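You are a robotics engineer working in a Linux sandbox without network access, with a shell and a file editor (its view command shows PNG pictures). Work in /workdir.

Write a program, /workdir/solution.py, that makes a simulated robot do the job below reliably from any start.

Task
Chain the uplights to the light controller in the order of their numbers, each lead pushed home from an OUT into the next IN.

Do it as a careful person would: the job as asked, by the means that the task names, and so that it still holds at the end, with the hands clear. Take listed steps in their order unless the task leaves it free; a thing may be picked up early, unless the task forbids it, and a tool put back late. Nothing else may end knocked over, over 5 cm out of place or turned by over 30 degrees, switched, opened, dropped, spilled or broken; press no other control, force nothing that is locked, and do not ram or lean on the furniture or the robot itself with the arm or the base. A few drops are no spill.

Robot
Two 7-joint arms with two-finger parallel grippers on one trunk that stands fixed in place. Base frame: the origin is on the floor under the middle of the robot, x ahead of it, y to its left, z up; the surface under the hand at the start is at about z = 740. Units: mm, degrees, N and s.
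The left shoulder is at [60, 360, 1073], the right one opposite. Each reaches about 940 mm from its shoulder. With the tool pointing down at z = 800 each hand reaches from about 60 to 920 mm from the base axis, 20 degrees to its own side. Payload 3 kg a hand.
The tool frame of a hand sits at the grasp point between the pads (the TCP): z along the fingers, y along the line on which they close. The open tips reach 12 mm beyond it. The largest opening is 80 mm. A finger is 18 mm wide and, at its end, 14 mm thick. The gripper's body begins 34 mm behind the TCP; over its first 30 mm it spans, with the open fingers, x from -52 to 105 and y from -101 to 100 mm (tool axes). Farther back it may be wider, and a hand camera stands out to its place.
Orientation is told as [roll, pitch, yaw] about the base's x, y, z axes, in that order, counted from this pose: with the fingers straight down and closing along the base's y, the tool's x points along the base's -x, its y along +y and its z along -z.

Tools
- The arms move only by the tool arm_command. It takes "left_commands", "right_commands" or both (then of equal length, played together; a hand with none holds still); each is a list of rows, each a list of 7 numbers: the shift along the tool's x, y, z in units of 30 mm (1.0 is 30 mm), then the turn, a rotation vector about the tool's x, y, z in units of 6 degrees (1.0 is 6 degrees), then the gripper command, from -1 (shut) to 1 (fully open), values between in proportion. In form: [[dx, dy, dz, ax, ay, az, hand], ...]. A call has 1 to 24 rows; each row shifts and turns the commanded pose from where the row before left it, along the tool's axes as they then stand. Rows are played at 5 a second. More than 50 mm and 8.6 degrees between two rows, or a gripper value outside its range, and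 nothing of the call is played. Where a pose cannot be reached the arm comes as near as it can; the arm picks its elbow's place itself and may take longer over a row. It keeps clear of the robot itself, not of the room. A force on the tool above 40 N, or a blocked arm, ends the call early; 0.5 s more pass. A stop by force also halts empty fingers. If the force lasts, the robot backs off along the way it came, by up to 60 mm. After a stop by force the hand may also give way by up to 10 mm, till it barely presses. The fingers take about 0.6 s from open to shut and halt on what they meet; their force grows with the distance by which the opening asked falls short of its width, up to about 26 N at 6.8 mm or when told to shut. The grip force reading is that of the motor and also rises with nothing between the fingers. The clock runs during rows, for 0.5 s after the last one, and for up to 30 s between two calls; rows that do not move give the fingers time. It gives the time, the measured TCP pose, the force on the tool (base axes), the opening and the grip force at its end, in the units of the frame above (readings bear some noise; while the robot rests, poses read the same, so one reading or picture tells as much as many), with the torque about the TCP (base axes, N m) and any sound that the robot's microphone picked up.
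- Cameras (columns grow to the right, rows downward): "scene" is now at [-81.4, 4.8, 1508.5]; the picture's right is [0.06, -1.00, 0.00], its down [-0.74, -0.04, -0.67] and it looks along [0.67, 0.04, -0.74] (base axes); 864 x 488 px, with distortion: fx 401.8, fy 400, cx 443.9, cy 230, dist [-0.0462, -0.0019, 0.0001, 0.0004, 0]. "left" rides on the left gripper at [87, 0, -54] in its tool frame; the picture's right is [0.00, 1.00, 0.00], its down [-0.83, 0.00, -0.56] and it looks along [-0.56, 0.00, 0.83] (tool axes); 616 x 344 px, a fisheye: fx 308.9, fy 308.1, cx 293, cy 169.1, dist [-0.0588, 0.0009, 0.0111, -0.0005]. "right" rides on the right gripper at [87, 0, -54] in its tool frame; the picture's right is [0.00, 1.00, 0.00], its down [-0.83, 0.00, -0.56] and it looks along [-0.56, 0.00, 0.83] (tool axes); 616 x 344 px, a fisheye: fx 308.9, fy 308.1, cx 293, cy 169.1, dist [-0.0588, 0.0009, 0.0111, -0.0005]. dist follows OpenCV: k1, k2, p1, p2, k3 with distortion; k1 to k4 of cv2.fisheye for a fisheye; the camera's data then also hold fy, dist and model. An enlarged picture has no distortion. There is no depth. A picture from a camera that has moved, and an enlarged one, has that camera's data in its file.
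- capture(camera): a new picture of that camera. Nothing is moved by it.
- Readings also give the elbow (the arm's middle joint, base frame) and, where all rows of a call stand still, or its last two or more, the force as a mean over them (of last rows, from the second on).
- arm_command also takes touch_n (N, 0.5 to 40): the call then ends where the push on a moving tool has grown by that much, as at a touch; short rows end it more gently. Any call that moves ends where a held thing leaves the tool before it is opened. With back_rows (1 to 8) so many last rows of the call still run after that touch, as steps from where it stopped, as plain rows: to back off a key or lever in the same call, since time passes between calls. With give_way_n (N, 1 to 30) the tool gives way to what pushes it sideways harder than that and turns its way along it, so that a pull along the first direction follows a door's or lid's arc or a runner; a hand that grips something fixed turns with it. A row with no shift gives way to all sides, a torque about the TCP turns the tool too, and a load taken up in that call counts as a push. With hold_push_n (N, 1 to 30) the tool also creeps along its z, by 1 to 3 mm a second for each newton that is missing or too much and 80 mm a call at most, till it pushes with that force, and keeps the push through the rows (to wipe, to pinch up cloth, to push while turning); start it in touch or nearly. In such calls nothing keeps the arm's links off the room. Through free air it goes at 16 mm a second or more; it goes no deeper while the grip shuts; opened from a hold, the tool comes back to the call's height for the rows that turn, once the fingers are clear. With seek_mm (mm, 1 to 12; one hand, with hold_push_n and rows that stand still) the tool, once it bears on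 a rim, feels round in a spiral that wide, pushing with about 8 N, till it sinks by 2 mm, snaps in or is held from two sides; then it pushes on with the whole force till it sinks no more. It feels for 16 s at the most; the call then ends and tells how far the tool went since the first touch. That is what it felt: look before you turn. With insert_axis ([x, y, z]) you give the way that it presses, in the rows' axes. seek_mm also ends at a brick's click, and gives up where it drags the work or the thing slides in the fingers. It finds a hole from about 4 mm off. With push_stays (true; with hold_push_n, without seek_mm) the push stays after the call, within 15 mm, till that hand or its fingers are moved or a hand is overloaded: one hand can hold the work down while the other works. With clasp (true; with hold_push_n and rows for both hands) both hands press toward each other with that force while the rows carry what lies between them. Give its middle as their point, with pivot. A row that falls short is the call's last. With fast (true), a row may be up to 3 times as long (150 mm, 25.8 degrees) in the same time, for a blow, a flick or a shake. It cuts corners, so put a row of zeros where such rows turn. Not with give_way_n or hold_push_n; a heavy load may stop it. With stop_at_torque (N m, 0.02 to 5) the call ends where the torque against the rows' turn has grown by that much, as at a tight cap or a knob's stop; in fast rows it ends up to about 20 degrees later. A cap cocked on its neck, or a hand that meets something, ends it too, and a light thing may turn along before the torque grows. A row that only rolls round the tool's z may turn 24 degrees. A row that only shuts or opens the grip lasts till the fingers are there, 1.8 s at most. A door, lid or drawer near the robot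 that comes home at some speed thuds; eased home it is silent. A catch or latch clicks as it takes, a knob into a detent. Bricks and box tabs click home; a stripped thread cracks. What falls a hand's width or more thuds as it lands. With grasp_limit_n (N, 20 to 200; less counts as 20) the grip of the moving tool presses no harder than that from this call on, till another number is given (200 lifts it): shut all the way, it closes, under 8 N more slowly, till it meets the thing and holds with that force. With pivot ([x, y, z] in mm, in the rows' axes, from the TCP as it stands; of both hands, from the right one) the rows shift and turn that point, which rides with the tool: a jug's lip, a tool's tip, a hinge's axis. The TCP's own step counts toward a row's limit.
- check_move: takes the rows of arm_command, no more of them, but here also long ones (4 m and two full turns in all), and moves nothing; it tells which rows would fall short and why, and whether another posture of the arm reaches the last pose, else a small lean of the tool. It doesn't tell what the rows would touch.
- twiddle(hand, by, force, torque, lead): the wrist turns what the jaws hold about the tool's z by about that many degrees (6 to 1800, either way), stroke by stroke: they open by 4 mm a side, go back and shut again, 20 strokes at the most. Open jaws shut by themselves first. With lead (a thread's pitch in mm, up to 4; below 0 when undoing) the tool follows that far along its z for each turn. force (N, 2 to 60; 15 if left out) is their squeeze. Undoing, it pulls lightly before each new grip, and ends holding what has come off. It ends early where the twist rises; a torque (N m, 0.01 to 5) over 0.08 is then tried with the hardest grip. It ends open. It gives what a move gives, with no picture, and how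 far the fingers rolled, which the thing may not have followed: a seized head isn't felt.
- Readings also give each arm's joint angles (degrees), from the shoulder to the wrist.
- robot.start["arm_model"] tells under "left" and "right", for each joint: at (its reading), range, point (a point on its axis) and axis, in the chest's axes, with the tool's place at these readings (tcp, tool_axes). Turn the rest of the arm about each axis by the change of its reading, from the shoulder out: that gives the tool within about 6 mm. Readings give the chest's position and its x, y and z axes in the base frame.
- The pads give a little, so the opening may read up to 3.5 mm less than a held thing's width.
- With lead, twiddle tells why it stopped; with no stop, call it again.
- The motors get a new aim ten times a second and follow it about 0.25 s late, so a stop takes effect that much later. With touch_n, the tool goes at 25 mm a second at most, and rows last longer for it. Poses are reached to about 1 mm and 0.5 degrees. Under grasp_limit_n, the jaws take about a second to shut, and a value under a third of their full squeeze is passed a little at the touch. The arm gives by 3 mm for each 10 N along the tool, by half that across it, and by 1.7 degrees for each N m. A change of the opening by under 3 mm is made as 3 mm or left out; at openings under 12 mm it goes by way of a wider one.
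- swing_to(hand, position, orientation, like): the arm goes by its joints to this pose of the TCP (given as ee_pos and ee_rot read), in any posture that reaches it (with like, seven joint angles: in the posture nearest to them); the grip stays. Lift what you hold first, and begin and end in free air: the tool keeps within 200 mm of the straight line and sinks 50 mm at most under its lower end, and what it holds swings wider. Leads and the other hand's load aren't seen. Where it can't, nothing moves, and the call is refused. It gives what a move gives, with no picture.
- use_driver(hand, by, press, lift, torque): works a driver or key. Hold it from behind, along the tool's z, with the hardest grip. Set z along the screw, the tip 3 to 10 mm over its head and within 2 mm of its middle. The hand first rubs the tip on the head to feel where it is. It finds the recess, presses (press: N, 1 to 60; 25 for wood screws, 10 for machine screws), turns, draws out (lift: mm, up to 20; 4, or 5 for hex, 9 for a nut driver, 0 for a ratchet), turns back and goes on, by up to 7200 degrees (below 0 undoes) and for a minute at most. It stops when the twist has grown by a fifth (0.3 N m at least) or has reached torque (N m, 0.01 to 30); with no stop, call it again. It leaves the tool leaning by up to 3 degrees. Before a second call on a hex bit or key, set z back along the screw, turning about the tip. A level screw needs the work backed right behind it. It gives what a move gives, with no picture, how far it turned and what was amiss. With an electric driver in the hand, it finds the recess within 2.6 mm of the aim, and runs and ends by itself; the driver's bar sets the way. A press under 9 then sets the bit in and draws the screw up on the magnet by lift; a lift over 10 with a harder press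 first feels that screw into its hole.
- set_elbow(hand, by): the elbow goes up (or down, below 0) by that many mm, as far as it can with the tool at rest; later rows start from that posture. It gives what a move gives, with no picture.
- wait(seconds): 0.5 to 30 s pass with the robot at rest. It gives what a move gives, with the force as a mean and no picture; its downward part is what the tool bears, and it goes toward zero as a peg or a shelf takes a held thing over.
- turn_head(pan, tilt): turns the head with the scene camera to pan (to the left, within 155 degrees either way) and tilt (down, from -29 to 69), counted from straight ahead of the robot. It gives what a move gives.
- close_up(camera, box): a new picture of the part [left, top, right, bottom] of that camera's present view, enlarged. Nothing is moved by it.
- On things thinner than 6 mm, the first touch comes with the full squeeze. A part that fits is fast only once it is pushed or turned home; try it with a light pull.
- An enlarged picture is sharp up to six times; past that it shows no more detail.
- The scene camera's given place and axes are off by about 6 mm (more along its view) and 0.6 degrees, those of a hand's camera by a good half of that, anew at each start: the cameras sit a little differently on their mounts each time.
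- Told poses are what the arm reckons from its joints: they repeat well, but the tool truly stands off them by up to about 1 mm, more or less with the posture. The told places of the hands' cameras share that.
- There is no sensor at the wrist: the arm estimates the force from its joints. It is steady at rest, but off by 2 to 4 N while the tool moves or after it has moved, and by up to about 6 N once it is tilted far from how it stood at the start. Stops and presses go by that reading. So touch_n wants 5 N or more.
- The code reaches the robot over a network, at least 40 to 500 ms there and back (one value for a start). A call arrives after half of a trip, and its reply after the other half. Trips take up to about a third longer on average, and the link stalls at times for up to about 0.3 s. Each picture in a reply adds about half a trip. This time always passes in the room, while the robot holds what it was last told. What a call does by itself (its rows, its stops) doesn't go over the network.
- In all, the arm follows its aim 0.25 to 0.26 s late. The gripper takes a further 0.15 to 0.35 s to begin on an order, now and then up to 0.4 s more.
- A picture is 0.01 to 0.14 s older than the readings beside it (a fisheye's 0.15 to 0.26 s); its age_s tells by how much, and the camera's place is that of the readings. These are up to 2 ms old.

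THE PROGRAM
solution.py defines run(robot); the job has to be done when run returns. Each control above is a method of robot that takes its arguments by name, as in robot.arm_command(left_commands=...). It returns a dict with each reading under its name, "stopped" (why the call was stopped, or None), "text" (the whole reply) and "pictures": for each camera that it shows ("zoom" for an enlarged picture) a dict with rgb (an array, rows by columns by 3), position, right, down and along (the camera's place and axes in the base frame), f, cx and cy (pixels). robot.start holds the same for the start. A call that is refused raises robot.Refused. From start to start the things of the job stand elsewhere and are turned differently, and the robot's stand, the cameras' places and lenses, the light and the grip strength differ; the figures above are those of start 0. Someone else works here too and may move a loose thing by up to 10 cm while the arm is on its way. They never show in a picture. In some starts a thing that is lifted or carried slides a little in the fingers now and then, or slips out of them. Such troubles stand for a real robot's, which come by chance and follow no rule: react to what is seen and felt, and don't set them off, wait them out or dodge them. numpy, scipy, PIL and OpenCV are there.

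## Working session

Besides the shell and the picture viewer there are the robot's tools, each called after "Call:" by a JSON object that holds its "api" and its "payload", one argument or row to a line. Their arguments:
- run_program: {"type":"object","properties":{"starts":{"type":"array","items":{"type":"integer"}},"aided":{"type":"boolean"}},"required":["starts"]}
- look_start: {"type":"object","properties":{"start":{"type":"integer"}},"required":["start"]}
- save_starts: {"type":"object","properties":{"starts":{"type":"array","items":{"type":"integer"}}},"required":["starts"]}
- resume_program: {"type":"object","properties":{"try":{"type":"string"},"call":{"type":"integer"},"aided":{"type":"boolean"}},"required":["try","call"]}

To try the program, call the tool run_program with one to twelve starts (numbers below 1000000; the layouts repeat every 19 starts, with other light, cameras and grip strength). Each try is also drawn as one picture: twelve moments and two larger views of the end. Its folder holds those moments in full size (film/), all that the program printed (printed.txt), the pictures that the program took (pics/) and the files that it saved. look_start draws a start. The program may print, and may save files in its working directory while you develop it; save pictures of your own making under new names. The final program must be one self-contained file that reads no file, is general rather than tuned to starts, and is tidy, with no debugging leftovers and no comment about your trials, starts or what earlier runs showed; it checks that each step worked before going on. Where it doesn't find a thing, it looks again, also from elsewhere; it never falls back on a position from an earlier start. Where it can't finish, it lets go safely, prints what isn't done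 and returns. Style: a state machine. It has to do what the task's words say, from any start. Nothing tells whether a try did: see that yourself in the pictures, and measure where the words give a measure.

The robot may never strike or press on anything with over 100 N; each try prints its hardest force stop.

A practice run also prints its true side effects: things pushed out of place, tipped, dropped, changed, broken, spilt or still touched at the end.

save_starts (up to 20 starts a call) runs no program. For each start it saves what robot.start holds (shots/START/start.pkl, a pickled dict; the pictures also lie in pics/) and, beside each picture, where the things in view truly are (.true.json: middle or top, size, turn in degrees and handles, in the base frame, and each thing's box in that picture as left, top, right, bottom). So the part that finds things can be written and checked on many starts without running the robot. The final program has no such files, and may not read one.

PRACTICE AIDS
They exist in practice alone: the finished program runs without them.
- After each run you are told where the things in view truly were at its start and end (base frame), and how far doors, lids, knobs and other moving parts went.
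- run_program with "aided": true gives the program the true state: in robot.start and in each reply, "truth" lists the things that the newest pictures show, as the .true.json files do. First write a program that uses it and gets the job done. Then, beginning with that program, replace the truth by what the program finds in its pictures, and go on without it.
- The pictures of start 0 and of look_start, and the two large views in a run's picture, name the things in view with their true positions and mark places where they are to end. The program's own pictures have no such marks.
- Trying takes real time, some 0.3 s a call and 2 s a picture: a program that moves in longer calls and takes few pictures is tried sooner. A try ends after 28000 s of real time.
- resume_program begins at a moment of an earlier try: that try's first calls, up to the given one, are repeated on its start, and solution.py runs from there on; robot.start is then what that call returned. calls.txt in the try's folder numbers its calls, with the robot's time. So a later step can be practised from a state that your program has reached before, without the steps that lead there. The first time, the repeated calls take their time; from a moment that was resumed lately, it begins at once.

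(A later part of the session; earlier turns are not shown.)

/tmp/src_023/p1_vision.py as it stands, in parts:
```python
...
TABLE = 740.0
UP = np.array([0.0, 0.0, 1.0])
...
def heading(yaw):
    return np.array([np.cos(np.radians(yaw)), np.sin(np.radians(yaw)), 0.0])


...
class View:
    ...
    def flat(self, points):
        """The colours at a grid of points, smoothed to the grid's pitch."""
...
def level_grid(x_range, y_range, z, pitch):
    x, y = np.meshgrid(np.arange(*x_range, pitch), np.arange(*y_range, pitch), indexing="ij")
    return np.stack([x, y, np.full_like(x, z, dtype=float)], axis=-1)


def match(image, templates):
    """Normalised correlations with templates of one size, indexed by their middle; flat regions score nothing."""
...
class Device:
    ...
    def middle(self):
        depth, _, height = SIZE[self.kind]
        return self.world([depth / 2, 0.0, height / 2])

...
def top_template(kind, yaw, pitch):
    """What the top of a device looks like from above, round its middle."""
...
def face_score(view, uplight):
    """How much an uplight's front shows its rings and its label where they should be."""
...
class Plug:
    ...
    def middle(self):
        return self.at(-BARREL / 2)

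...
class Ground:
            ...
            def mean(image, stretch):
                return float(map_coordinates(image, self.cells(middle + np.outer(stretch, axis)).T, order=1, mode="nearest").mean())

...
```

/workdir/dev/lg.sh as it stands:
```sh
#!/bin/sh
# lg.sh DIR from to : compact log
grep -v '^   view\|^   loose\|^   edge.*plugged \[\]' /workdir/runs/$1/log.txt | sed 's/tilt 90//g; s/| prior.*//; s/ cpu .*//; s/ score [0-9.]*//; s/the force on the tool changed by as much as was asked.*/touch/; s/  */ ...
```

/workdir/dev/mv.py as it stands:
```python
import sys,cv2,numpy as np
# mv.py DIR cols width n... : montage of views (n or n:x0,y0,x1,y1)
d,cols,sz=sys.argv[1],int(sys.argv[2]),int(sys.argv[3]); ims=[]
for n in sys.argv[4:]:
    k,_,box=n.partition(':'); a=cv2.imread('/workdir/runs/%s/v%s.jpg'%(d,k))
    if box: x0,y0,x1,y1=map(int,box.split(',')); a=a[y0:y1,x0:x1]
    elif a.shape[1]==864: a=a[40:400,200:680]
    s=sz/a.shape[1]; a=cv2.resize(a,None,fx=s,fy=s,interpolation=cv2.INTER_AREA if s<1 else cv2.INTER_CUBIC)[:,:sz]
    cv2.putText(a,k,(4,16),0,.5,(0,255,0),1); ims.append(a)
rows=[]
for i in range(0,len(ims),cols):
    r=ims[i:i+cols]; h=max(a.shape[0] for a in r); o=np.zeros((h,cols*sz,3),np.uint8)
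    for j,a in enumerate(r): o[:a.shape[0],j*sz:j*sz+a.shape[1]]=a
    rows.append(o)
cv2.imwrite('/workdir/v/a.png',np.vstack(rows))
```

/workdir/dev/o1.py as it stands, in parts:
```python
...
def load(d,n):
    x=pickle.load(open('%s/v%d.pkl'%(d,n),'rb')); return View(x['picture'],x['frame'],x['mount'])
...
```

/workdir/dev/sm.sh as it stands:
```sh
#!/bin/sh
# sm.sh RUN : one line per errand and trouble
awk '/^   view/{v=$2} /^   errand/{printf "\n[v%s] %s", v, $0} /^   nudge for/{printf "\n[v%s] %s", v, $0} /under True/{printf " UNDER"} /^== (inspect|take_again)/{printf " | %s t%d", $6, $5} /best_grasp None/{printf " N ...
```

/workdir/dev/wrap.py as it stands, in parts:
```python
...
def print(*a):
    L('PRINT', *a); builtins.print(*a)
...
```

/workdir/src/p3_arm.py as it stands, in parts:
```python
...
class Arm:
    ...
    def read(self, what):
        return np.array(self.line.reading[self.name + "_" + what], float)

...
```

Call:
{"api": "run_program", "payload": {
  "starts": [22,23,24,28,29,30,31,32,33,35,36,37],
  "aided": true
}}

```text
start 22: the program ran to its end; ended at 475 s after 229 calls; force stops 0; side effects: none; picture: runs/024_start22/film.png
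truly, at the start (base frame, mm): red lead middle [544.0, 144.0, 744.0]; red plug middle [671.0, 248.0, 747.0], turned -90.0 degrees; red plug middle [670.0, 38.0, 747.0], turned -91.0 degrees; blue lead middle [536.0, 4.0, 743.0]; blue plug middle [670.0, 100.0, 747.0], turned -94.0 degrees; blue plug middle [655.0, -109.0, 747.0], turned -94.0 degrees; yellow lead middle [532.0, -330.0, 743.0]; yellow plug middle [626.0, -194.0, 747.0], turned -74.0 degrees; yellow plug middle [682.0, -397.0, 747.0], turned -74.0 degrees; uplight middle [809.0, -287.0, 819.0], turned -105.0 degrees
truly, at the end (base frame, mm): red lead middle [647.0, 52.0, 767.0]; red plug middle [777.0, 175.0, 790.0], turned -84.0 degrees; red plug middle [755.0, -82.0, 790.0], turned -98.0 degrees; blue lead middle [636.0, -16.0, 763.0]; blue plug middle [765.0, 78.0, 790.0], turned -100.0 degrees; blue plug middle [747.0, -144.0, 790.0], turned -98.0 degrees; yellow lead middle [639.0, -85.0, 770.0]; yellow plug middle [754.0, 17.0, 790.0], turned -100.0 degrees; yellow plug middle [750.0, -239.0, 790.0], turned -105.0 degrees

start 23: the program ran to its end; ended at 547 s after 275 calls; force stops 0; side effects: none; picture: runs/024_start23/film.png
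truly, at the start (base frame, mm): red lead middle [477.0, 185.0, 743.0]; red plug middle [564.0, 324.0, 747.0], turned -72.0 degrees; red plug middle [630.0, 125.0, 747.0], turned -72.0 degrees; blue lead middle [476.0, -170.0, 744.0]; blue plug middle [614.0, -79.0, 747.0], turned -96.0 degrees; blue plug middle [591.0, -289.0, 748.0], turned -96.0 degrees; yellow lead middle [530.0, -351.0, 743.0]; yellow plug middle [683.0, -289.0, 747.0], turned -108.0 degrees; yellow plug middle [619.0, -489.0, 747.0], turned -108.0 degrees; light controller middle [786.0, 178.0, 785.0], turned -94.0 degrees; uplight middle [807.0, -1.0, 819.0], turned -87.0 degrees
truly, at the end (base frame, mm): red lead middle [591.0, 13.0, 766.0]; red plug middle [705.0, 138.0, 790.0], turned -94.0 degrees; red plug middle [708.0, -121.0, 790.0], turned -93.0 degrees; blue lead middle [598.0, -72.0, 763.0]; blue plug middle [736.0, 27.0, 790.0], turned -87.0 degrees; blue plug middle [707.0, -183.0, 790.0], turned -93.0 degrees; yellow lead middle [639.0, -177.0, 779.0]; yellow plug middle [781.0, -298.0, 790.0], turned 86.0 degrees; yellow plug middle [737.0, -36.0, 790.0], turned -87.0 degrees

start 24: the program ran to its end; ended at 84 s after 42 calls; force stops 0; side effects: none; picture: runs/024_start24/film.png
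truly, at the start (base frame, mm): red lead middle [453.0, 202.0, 743.0]; red plug middle [510.0, 356.0, 747.0], turned -60.0 degrees; red plug middle [615.0, 175.0, 747.0], turned -60.0 degrees; blue lead middle [451.0, -59.0, 743.0]; blue plug middle [548.0, 80.0, 747.0], turned -68.0 degrees; blue plug middle [594.0, -112.0, 747.0], turned -68.0 degrees; yellow lead middle [493.0, -252.0, 743.0]; yellow plug middle [642.0, -185.0, 747.0], turned -104.0 degrees; yellow plug middle [590.0, -386.0, 747.0], turned -106.0 degrees; uplight middle [749.0, -299.0, 819.0], turned -89.0 degrees; uplight middle [770.0, 35.0, 819.0], turned -88.0 degrees; light controller middle [801.0, 236.0, 785.0], turned -86.0 degrees; uplight middle [811.0, -126.0, 819.0], turned -101.0 degrees
truly, at the end (base frame, mm): red lead middle [453.0, 202.0, 743.0]; red plug middle [510.0, 356.0, 747.0], turned -60.0 degrees; red plug middle [615.0, 175.0, 747.0], turned -60.0 degrees; blue lead middle [451.0, -59.0, 743.0]; blue plug middle [548.0, 80.0, 747.0], turned -68.0 degrees; blue plug middle [594.0, -112.0, 747.0], turned -68.0 degrees; yellow lead middle [493.0, -252.0, 743.0]; yellow plug middle [642.0, -185.0, 747.0], turned -104.0 degrees; yellow plug middle [590.0, -386.0, 747.0], turned -106.0 degrees
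Setback in calibrate: the left hand doesn't see uplight 2
Setback in calibrate: the left hand doesn't see uplight 2
Setback in calibrate: the left hand doesn't see uplight 2
Setback in calibrate: the left hand doesn't see uplight 2
Setback in calibrate: the left hand doesn't see uplight 2
Not done: no plug is home in the OUT of the controller.
Not done: no plug is home in the IN of uplight 1.
Not done: no plug is home in the OUT of uplight 1.
Not done: no plug is home in the IN of uplight 2.
Not done: no plug is home in the OUT of uplight 2.
Not done: no plug is home in the IN of uplight 3.

start 28: the program ran to its end; ended at 553 s after 232 calls; force stops 0; side effects: none; picture: runs/024_start28/film.png
truly, at the start (base frame, mm): red lead middle [453.0, 321.0, 743.0]; red plug middle [594.0, 405.0, 747.0], turned -99.0 degrees; red plug middle [562.0, 198.0, 747.0], turned -99.0 degrees; blue lead middle [426.0, -5.0, 743.0]; blue plug middle [535.0, 117.0, 747.0], turned -82.0 degrees; blue plug middle [566.0, -90.0, 747.0], turned -81.0 degrees; yellow lead middle [440.0, -256.0, 743.0]; yellow plug middle [583.0, -174.0, 747.0], turned -100.0 degrees; yellow plug middle [547.0, -381.0, 747.0], turned -100.0 degrees; uplight middle [706.0, -220.0, 819.0], turned -90.0 degrees; uplight middle [719.0, 101.0, 819.0], turned -90.0 degrees; light controller middle [740.0, 290.0, 785.0], turned -91.0 degrees; uplight middle [741.0, -48.0, 819.0], turned -95.0 degrees
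truly, at the end (base frame, mm): red lead middle [549.0, 122.0, 771.0]; red plug middle [662.0, 247.0, 790.0], turned -91.0 degrees; red plug middle [674.0, -10.0, 790.0], turned -95.0 degrees; blue lead middle [534.0, 32.0, 763.0]; blue plug middle [647.0, 132.0, 790.0], turned -90.0 degrees; blue plug middle [669.0, -72.0, 790.0], turned -95.0 degrees; yellow lead middle [526.0, -58.0, 766.0]; yellow plug middle [649.0, 70.0, 790.0], turned -90.0 degrees; yellow plug middle [635.0, -190.0, 790.0], turned -90.0 degrees

start 29: the program ran to its end; ended at 471 s after 241 calls; force stops 1, the hardest at 40 N; side effects: none; picture: runs/024_start29/film.png
truly, at the start (base frame, mm): red lead middle [431.0, 326.0, 742.0]; red plug middle [590.0, 366.0, 747.0], turned -115.0 degrees; red plug middle [500.0, 177.0, 747.0], turned -115.0 degrees; blue lead middle [499.0, 46.0, 743.0]; blue plug middle [640.0, 131.0, 747.0], turned -98.0 degrees; blue plug middle [609.0, -76.0, 747.0], turned -98.0 degrees; yellow lead middle [511.0, -302.0, 743.0]; yellow plug middle [549.0, -142.0, 747.0], turned -53.0 degrees; yellow plug middle [676.0, -310.0, 747.0], turned -53.0 degrees; uplight middle [795.0, 97.0, 819.0], turned -95.0 degrees; light controller middle [786.0, 306.0, 785.0], turned -90.0 degrees; uplight middle [808.0, -61.0, 819.0], turned -98.0 degrees
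truly, at the end (base frame, mm): red lead middle [613.0, 121.0, 770.0]; red plug middle [709.0, 261.0, 790.0], turned -90.0 degrees; red plug middle [743.0, -21.0, 790.0], turned -98.0 degrees; blue lead middle [609.0, 36.0, 764.0]; blue plug middle [727.0, 133.0, 790.0], turned -95.0 degrees; blue plug middle [735.0, -82.0, 790.0], turned -98.0 degrees; yellow lead middle [611.0, -53.0, 767.0]; yellow plug middle [723.0, 71.0, 790.0], turned -95.0 degrees; yellow plug middle [732.0, -181.0, 790.0], turned -89.0 degrees

start 30: the program ran to its end; ended at 503 s after 253 calls; force stops 0; side effects: none; picture: runs/024_start30/film.png
truly, at the start (base frame, mm): red lead middle [465.0, 207.0, 741.0]; red plug middle [609.0, 284.0, 747.0], turned -101.0 degrees; red plug middle [570.0, 80.0, 748.0], turned -102.0 degrees; blue lead middle [534.0, 74.0, 743.0]; blue plug middle [673.0, 163.0, 747.0], turned -97.0 degrees; blue plug middle [647.0, -46.0, 747.0], turned -97.0 degrees; yellow lead middle [639.0, -364.0, 743.0]; yellow plug middle [725.0, -223.0, 747.0], turned -71.0 degrees; yellow plug middle [793.0, -422.0, 747.0], turned -71.0 degrees; uplight middle [843.0, 93.0, 819.0], turned -85.0 degrees; light controller middle [831.0, 283.0, 785.0], turned -87.0 degrees; uplight middle [895.0, -239.0, 819.0], turned -100.0 degrees
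truly, at the end (base frame, mm): red lead middle [648.0, 113.0, 768.0]; red plug middle [756.0, 235.0, 790.0], turned -88.0 degrees; red plug middle [779.0, -22.0, 790.0], turned -104.0 degrees; blue lead middle [642.0, 28.0, 762.0]; blue plug middle [770.0, 117.0, 790.0], turned -85.0 degrees; blue plug middle [763.0, -82.0, 790.0], turned -104.0 degrees; yellow lead middle [684.0, -74.0, 776.0]; yellow plug middle [832.0, -196.0, 790.0], turned 80.0 degrees; yellow plug middle [776.0, 55.0, 790.0], turned -85.0 degrees

start 31: the program ran to its end; ended at 524 s after 240 calls; force stops 0; side effects: none; picture: runs/024_start31/film.png
truly, at the start (base frame, mm): red lead middle [491.0, 255.0, 743.0]; red plug middle [586.0, 389.0, 747.0], turned -75.0 degrees; red plug middle [640.0, 187.0, 747.0], turned -75.0 degrees; blue lead middle [549.0, 24.0, 743.0]; blue plug middle [665.0, 140.0, 747.0], turned -85.0 degrees; blue plug middle [685.0, -69.0, 747.0], turned -85.0 degrees; yellow lead middle [517.0, -211.0, 743.0]; yellow plug middle [669.0, -148.0, 747.0], turned -107.0 degrees; yellow plug middle [607.0, -349.0, 747.0], turned -107.0 degrees; uplight middle [818.0, 77.0, 819.0], turned -91.0 degrees; light controller middle [822.0, 261.0, 785.0], turned -84.0 degrees; uplight middle [857.0, -227.0, 819.0], turned -86.0 degrees
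truly, at the end (base frame, mm): red lead middle [643.0, 81.0, 769.0]; red plug middle [751.0, 208.0, 790.0], turned -84.0 degrees; red plug middle [778.0, -38.0, 790.0], turned -95.0 degrees; blue lead middle [637.0, 6.0, 763.0]; blue plug middle [749.0, 108.0, 790.0], turned -91.0 degrees; blue plug middle [773.0, -100.0, 790.0], turned -95.0 degrees; yellow lead middle [648.0, -85.0, 767.0]; yellow plug middle [748.0, 47.0, 790.0], turned -91.0 degrees; yellow plug middle [784.0, -201.0, 790.0], turned -86.0 degrees

start 32: the program ran to its end; ended at 542 s after 243 calls; force stops 0; side effects: none; picture: runs/024_start32/film.png
truly, at the start (base frame, mm): red lead middle [426.0, 381.0, 741.0]; red plug middle [536.0, 502.0, 747.0], turned -82.0 degrees; red plug middle [565.0, 295.0, 747.0], turned -82.0 degrees; blue lead middle [508.0, 179.0, 743.0]; blue plug middle [664.0, 231.0, 747.0], turned -111.0 degrees; blue plug middle [588.0, 35.0, 747.0], turned -111.0 degrees; yellow lead middle [404.0, -23.0, 736.0]; yellow plug middle [521.0, 91.0, 748.0], turned -85.0 degrees; yellow plug middle [539.0, -116.0, 747.0], turned -85.0 degrees; uplight middle [781.0, 37.0, 819.0], turned -88.0 degrees; uplight middle [812.0, -111.0, 819.0], turned -91.0 degrees
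truly, at the end (base frame, mm): red lead middle [599.0, 201.0, 765.0]; red plug middle [713.0, 338.0, 790.0], turned -89.0 degrees; red plug middle [709.0, 66.0, 790.0], turned -88.0 degrees; blue lead middle [608.0, 119.0, 764.0]; blue plug middle [743.0, 224.0, 790.0], turned -91.0 degrees; blue plug middle [713.0, 4.0, 790.0], turned -88.0 degrees; yellow lead middle [620.0, 44.0, 772.0]; yellow plug middle [741.0, 162.0, 790.0], turned -91.0 degrees; yellow plug middle [743.0, -79.0, 790.0], turned -90.0 degrees

start 33: the program ran to its end; ended at 555 s after 286 calls; force stops 0; side effects: none; picture: runs/024_start33/film.png
truly, at the start (base frame, mm): red lead middle [504.0, 437.0, 743.0]; red plug middle [654.0, 503.0, 747.0], turned -106.0 degrees; red plug middle [597.0, 301.0, 747.0], turned -106.0 degrees; blue lead middle [468.0, 124.0, 743.0]; blue plug middle [590.0, 235.0, 747.0], turned -87.0 degrees; blue plug middle [599.0, 25.0, 747.0], turned -87.0 degrees; yellow lead middle [454.0, -137.0, 743.0]; yellow plug middle [604.0, -69.0, 747.0], turned -105.0 degrees; yellow plug middle [549.0, -271.0, 747.0], turned -105.0 degrees; light controller middle [730.0, 359.0, 785.0], turned -84.0 degrees; uplight middle [736.0, -161.0, 819.0], turned -107.0 degrees; uplight middle [754.0, 186.0, 819.0], turned -88.0 degrees; uplight middle [763.0, 34.0, 819.0], turned -87.0 degrees
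truly, at the end (base frame, mm): red lead middle [556.0, 174.0, 769.0]; red plug middle [692.0, 62.0, 790.0], turned -87.0 degrees; red plug middle [658.0, 306.0, 790.0], turned 96.0 degrees; blue lead middle [568.0, 103.0, 764.0]; blue plug middle [684.0, 215.0, 790.0], turned -88.0 degrees; blue plug middle [695.0, 0.0, 790.0], turned -87.0 degrees; yellow lead middle [566.0, 44.0, 770.0]; yellow plug middle [686.0, 153.0, 790.0], turned -88.0 degrees; yellow plug middle [679.0, -111.0, 790.0], turned -107.0 degrees

start 35: the program ran to its end; ended at 458 s after 225 calls; force stops 0; side effects: none; picture: runs/024_start35/film.png
truly, at the start (base frame, mm): red lead middle [460.0, 301.0, 743.0]; red plug middle [603.0, 381.0, 747.0], turned -101.0 degrees; red plug middle [565.0, 175.0, 747.0], turned -101.0 degrees; blue lead middle [488.0, -17.0, 743.0]; blue plug middle [603.0, 101.0, 747.0], turned -84.0 degrees; blue plug middle [625.0, -108.0, 747.0], turned -84.0 degrees; yellow lead middle [505.0, -385.0, 743.0]; yellow plug middle [576.0, -236.0, 747.0], turned -65.0 degrees; yellow plug middle [665.0, -426.0, 747.0], turned -65.0 degrees; uplight middle [789.0, -297.0, 819.0], turned -92.0 degrees; uplight middle [783.0, -110.0, 819.0], turned -88.0 degrees; light controller middle [771.0, 222.0, 785.0], turned -85.0 degrees
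truly, at the end (base frame, mm): red lead middle [586.0, 41.0, 768.0]; red plug middle [712.0, -81.0, 790.0], turned -88.0 degrees; red plug middle [698.0, 170.0, 790.0], turned 95.0 degrees; blue lead middle [592.0, -44.0, 764.0]; blue plug middle [716.0, 69.0, 790.0], turned -83.0 degrees; blue plug middle [715.0, -144.0, 790.0], turned -87.0 degrees; yellow lead middle [603.0, -131.0, 775.0]; yellow plug middle [723.0, 7.0, 790.0], turned -83.0 degrees; yellow plug middle [721.0, -263.0, 790.0], turned -92.0 degrees

start 36: the program ran to its end; ended at 552 s after 249 calls; force stops 0; side effects: none; picture: runs/024_start36/film.png
truly, at the start (base frame, mm): red lead middle [524.0, 240.0, 743.0]; red plug middle [623.0, 371.0, 747.0], turned -77.0 degrees; red plug middle [670.0, 166.0, 747.0], turned -77.0 degrees; blue lead middle [542.0, -37.0, 743.0]; blue plug middle [618.0, 108.0, 747.0], turned -67.0 degrees; blue plug middle [699.0, -85.0, 747.0], turned -67.0 degrees; yellow lead middle [507.0, -265.0, 743.0]; yellow plug middle [646.0, -176.0, 747.0], turned -97.0 degrees; yellow plug middle [620.0, -385.0, 747.0], turned -97.0 degrees; uplight middle [810.0, -282.0, 819.0], turned -91.0 degrees; uplight middle [840.0, -114.0, 819.0], turned -96.0 degrees; light controller middle [834.0, 261.0, 785.0], turned -85.0 degrees
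truly, at the end (base frame, mm): red lead middle [656.0, 63.0, 764.0]; red plug middle [760.0, 208.0, 790.0], turned -85.0 degrees; red plug middle [774.0, -77.0, 790.0], turned -96.0 degrees; blue lead middle [653.0, -13.0, 764.0]; blue plug middle [776.0, 86.0, 790.0], turned -99.0 degrees; blue plug middle [768.0, -138.0, 790.0], turned -96.0 degrees; yellow lead middle [642.0, -103.0, 767.0]; yellow plug middle [767.0, 25.0, 790.0], turned -99.0 degrees; yellow plug middle [740.0, -250.0, 790.0], turned -91.0 degrees

start 37: the program ran to its end; ended at 451 s after 225 calls; force stops 0; side effects: none; picture: runs/024_start37/film.png
truly, at the start (base frame, mm): red lead middle [411.0, 326.0, 743.0]; red plug middle [486.0, 473.0, 747.0], turned -67.0 degrees; red plug middle [568.0, 280.0, 747.0], turned -67.0 degrees; blue lead middle [446.0, 91.0, 743.0]; blue plug middle [561.0, 209.0, 747.0], turned -84.0 degrees; blue plug middle [583.0, 0.0, 747.0], turned -84.0 degrees; yellow lead middle [432.0, -233.0, 743.0]; yellow plug middle [512.0, -89.0, 747.0], turned -69.0 degrees; yellow plug middle [588.0, -285.0, 747.0], turned -69.0 degrees; uplight middle [747.0, -197.0, 819.0], turned -103.0 degrees; uplight middle [731.0, -11.0, 819.0], turned -102.0 degrees; light controller middle [727.0, 349.0, 785.0], turned -95.0 degrees; uplight middle [737.0, 163.0, 819.0], turned -80.0 degrees
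truly, at the end (base frame, mm): red lead middle [544.0, 181.0, 770.0]; red plug middle [646.0, 311.0, 790.0], turned -95.0 degrees; red plug middle [668.0, 34.0, 790.0], turned -102.0 degrees; blue lead middle [535.0, 79.0, 763.0]; blue plug middle [662.0, 181.0, 790.0], turned -80.0 degrees; blue plug middle [657.0, -28.0, 790.0], turned -102.0 degrees; yellow lead middle [559.0, -19.0, 771.0]; yellow plug middle [673.0, 120.0, 790.0], turned -80.0 degrees; yellow plug middle [686.0, -151.0, 790.0], turned -102.0 degrees
```

```bash
cd /workdir; cp -r src /tmp/src_024
cat > dev/sum.sh <<'EOF'
#!/bin/sh
# sum.sh RUNNO : one line per start
for d in /workdir/runs/$1_start*; do r=$(basename $d); /workdir/dev/sm.sh $r 99 | sed -E 's/\[v([0-9]+)\] nudge for \(([0-9]), .([IO])[A-Z]*.\) ([0-9N]).*cpu [0-9.]*/NUDGE\1:\2\3,\4/; s/\[v([0-9]+)\] (.)[a-z]* \[[^]]*\] [-0-9.]* \(([0-9]), .([IO])[A-Z]*.\)( aside)? \[\[.*\]\]/\1\2>\3\4\5/; s/\| (l|r)[a-z]* t[0-9]*/\1/g; s/ snap/*/; s/NOGRASP/NG/; s/ UNDER//; s/Setback in/!/' | tr '\n' ';' | sed "s/^/${r#*start}: /; s/; */; /g"; echo; done
EOF
chmod +x dev/sum.sh; dev/sum.sh 024; dev/lg.sh 024_start24 1 14; python3 dev/mv.py 024_start24 3 500 2 3 6
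```

```text
22: ; 12b>2I l*; 16r>0O l*; 20r>1I r*; 24b>1O r*; 28y>3I r*; 32y>2O l NG SHIFT SHED; 35y>2O l SHED*; real 1035.14; 
23: ; NUDGE12:2O,1; 15b>2I l*; 20y>2O aside r SHIFT; 24y>2O aside r SHIFT; 28r>0O l*; 33r>1I r SHED*; 38b>1O r NG SHIFT; 41b>1O r*; 45y>2O r*; 49y>3I r*; real 1195.81; 
24: ; ! calibrate: the left hand doesn't see uplight 2; ! calibrate: the left hand doesn't see uplight 2; ! calibrate: the left hand doesn't see uplight 2; ! calibrate: the left hand doesn't see uplight 2; ! calibrate: the left hand doesn't see uplight 2; Not done: no plug is home in the OUT of the controller.; Not done: no plug is home in the IN of uplight 1.; Not done: no plug is home in the OUT of uplight 1.; Not done: no plug is home in the IN of uplight 2.; Not done: no plug is home in the OUT of uplight 2.; Not done: no plug is home in the IN of uplight 3.; real 193.77; 
28: ; 12b>2I l*; 16r>0O l*; 20r>1I l NG SHIFT; 23r>1I r*; 27b>1O r*; 31y>3I r*; 35y>2O r*; real 1130.23; 
29: ; 12b>2I l*; 16r>0O l*; 20r>1I r SHED F40 r*; 27b>1O r*; 31y>3I r*; 35y>2O l*; real 1116.13; 
30: ; 12r>1I aside l SHIFT; 15b>2I l*; 19r>0O l*; 23r>1I l*; 27b>1O r*; 31y>2O r*; 35y>3I r NG SHIFT; 38y>3I r*; real 1109.30; 
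31: ; 12b>2I l*; 16r>0O l*; 20r>1I r NG SHIFT; 23r>1I r*; 27b>1O r*; 31y>3I r*; 35y>2O l*; real 1140.69; 
32: ; 13y>2O aside l NG SHIFT; 16b>2I l*; 20r>0O l*; 24r>1I l NG SHIFT; 27r>1I l*; 31b>1O l*; 35y>2O l REFUSED*; 39y>3I r*; real 1116.06; 
33: ; 12b>2I l*; 16r>1I l*; 20r>0O l NG SHIFT; 23r>0O l*; 27b>1O r*; 31y>3I r*; 35y>2O l REFUSED NG SHIFT SHED REFUSED SOUND(pop); 38y>2O l*; 42y>3I r r*; real 1242.84; 
35: ; 12b>2I l*; 16b>1O aside r SHIFT; 19r>1I l*; 23r>0O l*; 27b>1O r*; 31y>3I r*; 35y>2O r*; real 1013.95; 
36: ; 12b>2I l*; 16b>1O aside r SHIFT; 19r>0O l*; 23r>1I r NG SHIFT SHED; 26r>1I r*; 30b>1O r*; 34y>3I r*; 38y>2O l*; real 1142.07; 
37: ; 12b>2I l*; 16r>0O l*; 20r>1I l SHED*; 24b>1O r*; 28y>3I r*; 32y>2O l NG SHIFT SHED; 35y>2O l*; real 1052.76; 
== survey #0 t 0.00
 swing left [ 380.0 340.0 1200.0] J [1, -44, 2, 139, 1, 85, 2] off [0] dt 2.30
 swing right [ 380.0 -340.0 1200.0] J [2, -44, 1, 139, 1, 85, 2] off [0] dt 1.90
 devices 0:[728, 227] 3.2 () 1:[744, -114] -11.7 () 2:[704, 31] 1.8 () 3:[680, -298] 0.7 ()
== calibrate #5 t 5.30
PRINT Setback in calibrate: the left hand doesn't see uplight 2
== recover #8 t 15.00
== let_go #8 t 15.00
== survey #8 t 15.00
 swing left [ 380.0 340.0 1200.0] J [2, -44, 1, 139, 1, 85, 3] off [0] dt 4.50
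 devices 0:[725, 227] 3.3 () 1:[741, -114] -11.6 () 2:[701, 31] 1.9 () 3:[678, -297] 0.8 ()
== calibrate #13 t 20.80
PRINT Setback in calibrate: the left hand doesn't see uplight 2
== recover #16 t 30.90
```

View /workdir/v/a.png

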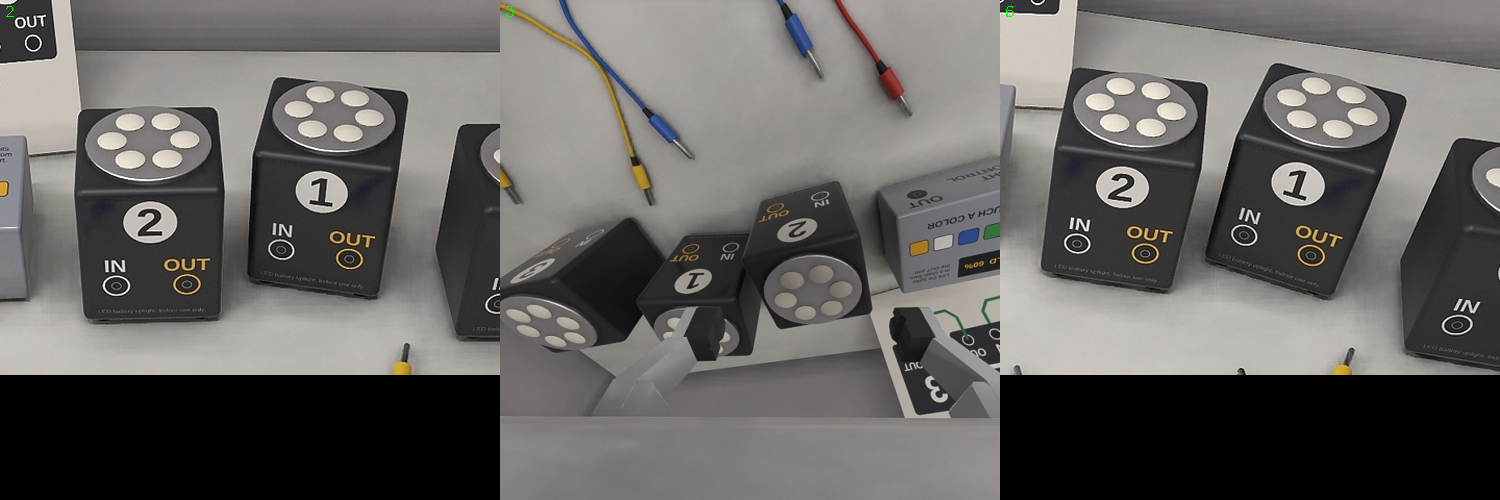

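```bash
cd /workdir && cat > dev/h4.py <<'EOF'
import sys,re,os; sys.path.insert(0,'dev')
exec(open('dev/o1.py').read().split("if __name__")[0])
for d in sorted(glob.glob('runs/02[2-9]_start*')):
    L=open(d+'/log.txt').read().split('\n')
    i=next(k for k,l in enumerate(L) if l.startswith('== calibrate'))
    dv=[l for l in L[:i] if l.startswith('   devices')][-1]
    D=[Device('uplight',[float(x),float(y),740],float(w)) for x,y,w in re.findall(r'\d:\[(-?\d+), (-?\d+)\] (-?[\d.]+)',dv)[1:]]
    n=int(next(l for l in L[i:] if l.startswith('   view')).split()[1]); out=d[5:]
    for k,side in ((n,1),(n+4,-1)):
        if not os.path.exists('%s/v%d.pkl'%(d,k)) or load(d,k).rgb.shape[1]!=616: continue
        v=load(d,k); dev=max(D,key=lambda q:side*q.origin[1])
        grid=level_grid(*[(a-110,a+110) for a in dev.middle[:2]],TABLE+159,2.5)
        sc=match(v.flat(grid).mean(axis=2),[top_template('uplight',y,2.5) for y in np.arange(-30,30,7.5)]).max(axis=0)
        at=np.unravel_index(sc.argmax(),sc.shape); foot=grid[at]-159*UP
        fs=max((face_score(v,Device('uplight',foot-62.5*heading(a),a)),a) for a in np.arange(-60,61,2.))
        out+='  | f %d top %.2f face %.2f yaw %d (%d) off %s'%(v.focal[0],sc.max(),*fs,dev.yaw,(foot-dev.middle)[:2].round())
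    print(out)
EOF
python3 dev/h4.py; dev/lg.sh 024_start33 | awk '/errand yellow/{n++} n>=2' | grep -v "^ #\|fit_plug (held)\|swing" | head -36; dev/lg.sh 024_start29 | grep -B14 -A3 "limit at 40"
```

```text
022_start25  | f 294 top 0.81 face 0.52 yaw -2 (0) off [-5. -8.]  | f 273 top 0.75 face 0.18 yaw -58 (-21) off [-110. -110.]
022_start34  | f 302 top 0.80 face 0.59 yaw -4 (-4) off [ 8. -2.]  | f 271 top 0.69 face 0.20 yaw -60 (-24) off [-110. -110.]
023_start20  | f 283 top 0.75 face 0.67 yaw 8 (7) off [ 2. 10.]  | f 292 top 0.76 face 0.46 yaw -2 (-3) off [0. 2.]
023_start26  | f 281 top 0.75 face 0.80 yaw 10 (9) off [-5.  5.]  | f 311 top 0.71 face 0.65 yaw 8 (8) off [-12.  10.]
023_start27  | f 299 top 0.81 face 0.75 yaw -2 (-2) off [  0. -10.]  | f 274 top 0.70 face 0.20 yaw 60 (-16) off [-110. -110.]
023_start53  | f 306 top 0.80 face 0.43 yaw -6 (-6) off [-35.   0.]  | f 273 top 0.71 face 0.25 yaw -56 (-26) off [-110. -110.]
024_start22  | f 316 top 0.76 face 0.54 yaw -10 (-9) off [-5. 12.]  | f 278 top 0.65 face 0.20 yaw -2 (-15) off [-110. -110.]
024_start23  | f 286 top 0.83 face 0.73 yaw 4 (2) off [-15.  10.]  | f 291 top 0.77 face 0.51 yaw -4 (-4) off [-12.  10.]
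024_start24  | f 288 top 0.69 face 0.09 yaw 4 (1) off [-8. 10.]  | f 289 top 0.71 face 0.13 yaw -8 (0) off [ 0. 25.]
024_start28  | f 292 top 0.84 face 0.61 yaw 0 (1) off [-20.  -5.]  | f 295 top 0.83 face 0.77 yaw 2 (1) off [-22.   2.]
024_start29  | f 299 top 0.79 face 0.62 yaw -4 (-4) off [20. 18.]  | f 300 top 0.78 face 0.50 yaw 2 (1) off [ 8. 10.]
024_start30  | f 286 top 0.77 face 0.46 yaw 6 (6) off [-22. -15.]  | f 279 top 0.74 face 0.69 yaw -8 (-9) off [-25. -10.]
024_start31  | f 293 top 0.79 face 0.44 yaw 0 (0) off [-5.  0.]  | f 303 top 0.80 face 0.76 yaw 6 (4) off [5. 0.]
024_start32  | f 297 top 0.82 face 0.62 yaw -2 (-1) off [22. -5.]  | f 293 top 0.81 face 0.76 yaw 0 (-1) off [28. -5.]
024_start33  | f 293 top 0.84 face 0.77 yaw 2 (1) off [-10.   2.]  | f 276 top 0.74 face 0.21 yaw -60 (-17) off [-110. -110.]
024_start35  | f 284 top 0.69 face 0.48 yaw 8 (8) off [-10.   0.]  | f 293 top 0.82 face 0.80 yaw -2 (-1) off [ -5. -10.]
024_start36  | f 307 top 0.77 face 0.67 yaw -8 (-8) off [-12.   8.]  | f 297 top 0.82 face 0.64 yaw 0 (0) off [-18.   5.]
024_start37  | f 279 top 0.71 face 0.80 yaw 12 (10) off [ 5. -5.]  | f 278 top 0.68 face 0.04 yaw -60 (-12) off [-110. -110.]
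 errand yellow [607.5 -67.4] -67.50 (2, 'OUT') [[], [], [24]]
 roll_and_twist 0.00 12.00 9.60 clear 17.98
 posture L 27.89 3
== inspect #196 t 372.30 left (2, 'OUT') yellow J [1, -43, 2, 138, 1, 85, 2] op 23.60
 fit_plug [605.9 -68.0 747.3] -68.51 share 1.00 moved [ 0.5 -0.4 -0.0] pitch -0.00 dyaw -1.01 err [ 1.5 -0.3 -0.7] yaw 0.5 
 best_grasp None [(True, 0, -6), (True, 0, -10), (True, 0, 4), (True, 0, -11), (True, 0, 10)]
 best_grasp [516.0 52.6 747.3] 21.76 0.00 5.00 cost 7.50 gap 2.09 clear 48.30
 free_spot [485.9 -23.0 747.3] -1.24
 shifting True lifting 4 place [339.9 -59.3 753.8]
 posture L 26.90 2
== take #202 t 390.40 left (2, 'OUT') yellow J [66, 34, -37, 85, 15, 76, -32] op 23.60
== lay_down #208 t 401.30 left (2, 'OUT') yellow J [80, 25, -45, 138, 37, 29, 27] op 3.00
 ! arm_command #209 None pop
== let_go #210 t 407.10 left (2, 'OUT') yellow J [104, 41, -41, 129, 58, 30, 106] op 3.00
== survey #212 t 410.80
 devices 0:[659, 351] 6.2 () 1:[701, 31] 3.3 () 2:[692, 184] 2.0 () 3:[677, -143] -16.7 ()
 edge [366.1 103.2 740.1] wall -474.61 plugged [((0, 'OUT'), 'red', 0.83, -0.3), ((1, 'IN'), 'red', 0.88, 0.4), ((1, 'OUT'), 'blue', 0.89, 0.6), ((2, 'IN'), 'blue', 0.89, 0.4)]
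== plan #216 t 416.70
 errand yellow [456.7 52.7] 45.00 (2, 'OUT') [[], [], [31, 46]]
 roll_and_twist 0.00 12.00 9.60 clear 17.96
 posture L 19.63 4
== inspect #216 t 416.70 left (2, 'OUT') yellow J [1, -44, 2, 139, 1, 85, 2] op 24.10
 fit_plug [454.5 51.0 747.3] 38.41 share 1.00 moved [-0.6 0.2 -0.0] pitch -0.00 dyaw 0.91 err [ 0.4 0.4 -0.7] yaw 0.4 
 best_grasp [433.5 34.3 747.3] 38.41 28.00 14.60 cost 0.00 gap 77.20 clear 13.80
 shifting False lifting 2 place [429.8 31.4 756.5]
== take #219 t 426.60 left (2, 'OUT') yellow J [-51, -39, 81, 128, 51, 72, 49] op 24.10
== aim #224 t 435.10 left (2, 'OUT') yellow J [-48, -66, 110, 136, 59, 41, 58] op 13.50
 locate_device uplight [692.0 184.2 739.5] 1.86 share 0.66 moved [ 0.5 -0.0 -0.6] -0.09 err [0.5 0.3] yaw -0.1
 fit_held [607.0 134.5 852.8] share 0.86 moved [-1.5 -1.0 -0.6] pitch 0.21 err [-1.1 -0.7 -0.3] yaw 0.7 
== enter #227 t 438.80 left (2, 'OUT') yellow J [-86, -45, 121, 130, 82, 16, -27] op 13.50
 roll_and_twist 0.00 12.00 9.60 clear 16.22
== push #231 t 446.60 left (2, 'OUT') yellow J [-102, -58, 129, 115, 90, 20, -34] op 13.50
 ! arm_command #237 None snap
== let_go #237 t 459.90 left (2, 'OUT') yellow J [-110, -53, 136, 113, 82, 14, -31] op 13.50
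== survey #239 t 463.90
 devices 0:[659, 351] 6.2 () 1:[701, 31] 3.3 () 2:[692, 184] 2.0 () 3:[677, -143] -16.6 ()
 #112 d 12.58 off [0.1 0.1] F [ 4.2 -0.7 0.1] op 13.20 err [-0.8 -0.1 -2.1] yaw -0.1 tilt 91 | err [ 0.1 -0.4] yaw 0.2
 #113 d 15.04 off [-0.3 0.5] F [ 2.8 -1.8 1.2] op 13.20 err [-1.3 -0.8 -1.7] yaw 0.0 tilt 91 | err [ 0.1 -0.4] yaw 0.2
 #114 d 15.94 off [-0.2 0.5] F [ 7.6 -2.6 -1.0] op 13.20 err [-1.4 -0.8 -1.7] yaw 0.1 tilt 91 | err [ 0.1 -0.4] yaw 0.2
 #115 d 17.17 off [0.1 0.7] F [ 8.8 -1.0 -2.6] op 13.20 err [-0.2 -0.6 -1.6] yaw -0.2 tilt 91 | err [ 0.1 -0.4] yaw 0.2
 #116 d 18.11 off [-0.2 0.8] F [ 9.6 -0.4 -2.3] op 13.20 err [-0.3 -1. -1.5] yaw 0.0 tilt 91 | err [ 0.1 -0.4] yaw 0.2
 #117 d 19.28 off [0.1 0.8] F [11.1 0.0 -1.7] op 13.20 err [-0.1 -0.9 -1.5] yaw -0.2 tilt 91 | err [ 0.1 -0.4] yaw 0.2
 #118 d 19.93 off [0.0 0.7] F [10.1 -1.1 -0.2] op 13.50 err [ 0.6 -0.9 -1.5] yaw 0.1 tilt 91 | err [ 0.1 -0.4] yaw 0.2
 #119 d 20.73 off [0.0 0.7] F [11.3 0.8 -3.3] op 13.50 err [ 1.4 -0.9 -1.5] yaw 0.0 tilt 91 | err [ 0.1 -0.4] yaw 0.2
 #120 d 21.79 off [0.4 0.8] F [10.0 2.3 -4.4] op 13.50 err [ 1.4 -0.7 -1.4] yaw -0.0 tilt 91 | err [ 0.1 -0.4] yaw 0.2
 #121 d 23.55 off [0.2 0.9] F [ 8.2 -0.7 -1.6] op 13.50 err [ 2.1 0. -2.3] yaw 0.1 tilt 91 | err [ 0.1 -0.4] yaw 0.2
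 #122 d 25.29 off [0.1 1.0] F [ 7.8 -1.6 -3.7] op 13.50 err [ 1.8 -0.3 -2.2] yaw 0.1 tilt 91 | err [ 0.1 -0.4] yaw 0.2
 #123 d 26.60 off [0.2 1.2] F [ 8.3 -0.5 -2.6] op 13.50 err [ 2.1 -0.4 -2. ] yaw 0.0 tilt 91 | err [ 0.1 -0.4] yaw 0.2
 #124 d 28.33 off [0.1 1.4] F [ 6.6 -1.5 -2.9] op 13.50 err [ 2.9 -0.7 -1.8] yaw -0.1 tilt 91 | err [ 0.1 -0.4] yaw 0.2
 #125 d 30.27 off [0.2 1.4] F [10.6 -0.8 -1.8] op 13.50 err [ 2.7 0.2 -1.9] yaw 0.0 tilt 91 | err [ 0.1 -0.4] yaw 0.2
 ! arm_command #126 stopped in row 5 (right hand): the force on the tool passed its limit at 40 N (the readings are from after the stop); the commanded pose is now the measured one None
 #126 d 31.01 off [0.5 1.4] F [ 0.2 -2.4 -0.8] op 13.50 err [ 2.5 0.4 -1.9] yaw 0.3 tilt 91 | err [ 0.1 -0.4] yaw 0.2
== let_go #126 t 245.70 right (1, 'IN') red J [60, 57, -33, 95, 39, 14, 18] op 13.50
== survey #128 t 249.00
```

```bash
cd /workdir && python3 dev/mv.py 024_start33 3 530 30:200,100,680,400 34:200,100,680,400 36 37:200,100,680,400 41:200,100,680,400 39; dev/lg.sh 024_start33 | grep "errand yellow"; dev/lg.sh 024_start33 | awk '/errand yellow/{n++} n>=4' | grep "^ #\|!\|==" | cut -c1-90 | tail -22
```

```text
 errand yellow [ 560.9 -272.7] -15.00 (3, 'IN') [[], [], [273, 64]]
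 errand yellow [607.5 -67.4] -67.50 (2, 'OUT') [[], [], [24]]
 errand yellow [456.7 52.7] 45.00 (2, 'OUT') [[], [], [31, 46]]
 errand yellow [622.9 -74.8] -15.00 (3, 'IN') [[], [], [66]]
== enter #255 t 490.10 right (3, 'IN') yellow J [105, 65, -69, 123, 72, 32, 11] op 13.70
 #258 d 13.27 off [ 0.7 -0.1] F [ 2.8 0.6 -1.5] err [ 0.7 1.7 -0.8] yaw -0.3 | err [1.6 0.
== push #258 t 497.90 right (3, 'IN') yellow J [89, 69, -60, 113, 84, 28, 0] op 13.70
 #259 d 16.73 off [0.9 0.7] F [ 5.0 -0.0 -1.1] err [ 0.1 1.6 -0.1] yaw -0.4 | err [1.6 0.3
== let_go #259 t 500.10 right (3, 'IN') yellow J [87, 68, -59, 112, 81, 26, 0] op 13.70
== survey #261 t 503.30
== plan #265 t 508.30
== take_again #265 t 508.30 right (3, 'IN') yellow J [6, -39, 14, 135, 9, 84, 15] op 23.60
== push #272 t 526.30 right (3, 'IN') yellow J [84, 63, -54, 113, 76, 20, 2] op 13.50
 #273 d 18.67 off [0.3 0.3] F [ 5.9 0.5 -3.7] op 13.50 err [ 1.1 0. -0.9] yaw 1.2 | err [0
 #274 d 19.93 off [0.6 0.5] F [10.4 1.0 -1.8] op 13.50 err [ 1.1 0.9 -0.8] yaw 1.0 | err [
 #275 d 20.78 off [0.6 0.5] F [11.6 1.2 -2.3] op 13.50 err [ 1. 0.7 -0.7] yaw 1.1 tilt 91 
 #276 d 22.14 off [0.6 0.3] F [ 7.8 -0.0 -2.3] op 13.50 err [ 1.4 0.4 -0.9] yaw 1.0 tilt 9
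 #277 d 24.82 off [0.4 0.4] F [ 5.3 0.1 -1.7] op 13.50 err [ 0.9 0.3 -0.8] yaw 1.1 tilt 91
 #278 d 27.44 off [0.6 0.6] F [10.1 -0.8 -3.0] op 13.50 err [ 1.3 0.9 -0.6] yaw 1.0 | err 
 #279 d 29.12 off [0.3 0.5] F [ 4.8 -2.8 -0.7] op 13.50 err [ 1.1 -0.1 -0.7] yaw -0.0 tilt
 ! arm_command #280 None snap
 #280 d 31.07 off [0.4 0.3] F [ 9.4 -1.0 -3.5] op 13.50 err [ 0.9 0.5 -0.9] yaw 0.0 tilt 9
== let_go #280 t 544.10 right (3, 'IN') yellow J [72, 54, -43, 113, 57, 11, 11] op 13.50
== survey #282 t 548.10
== plan #286 t 552.60
== report #286 t 552.60
```

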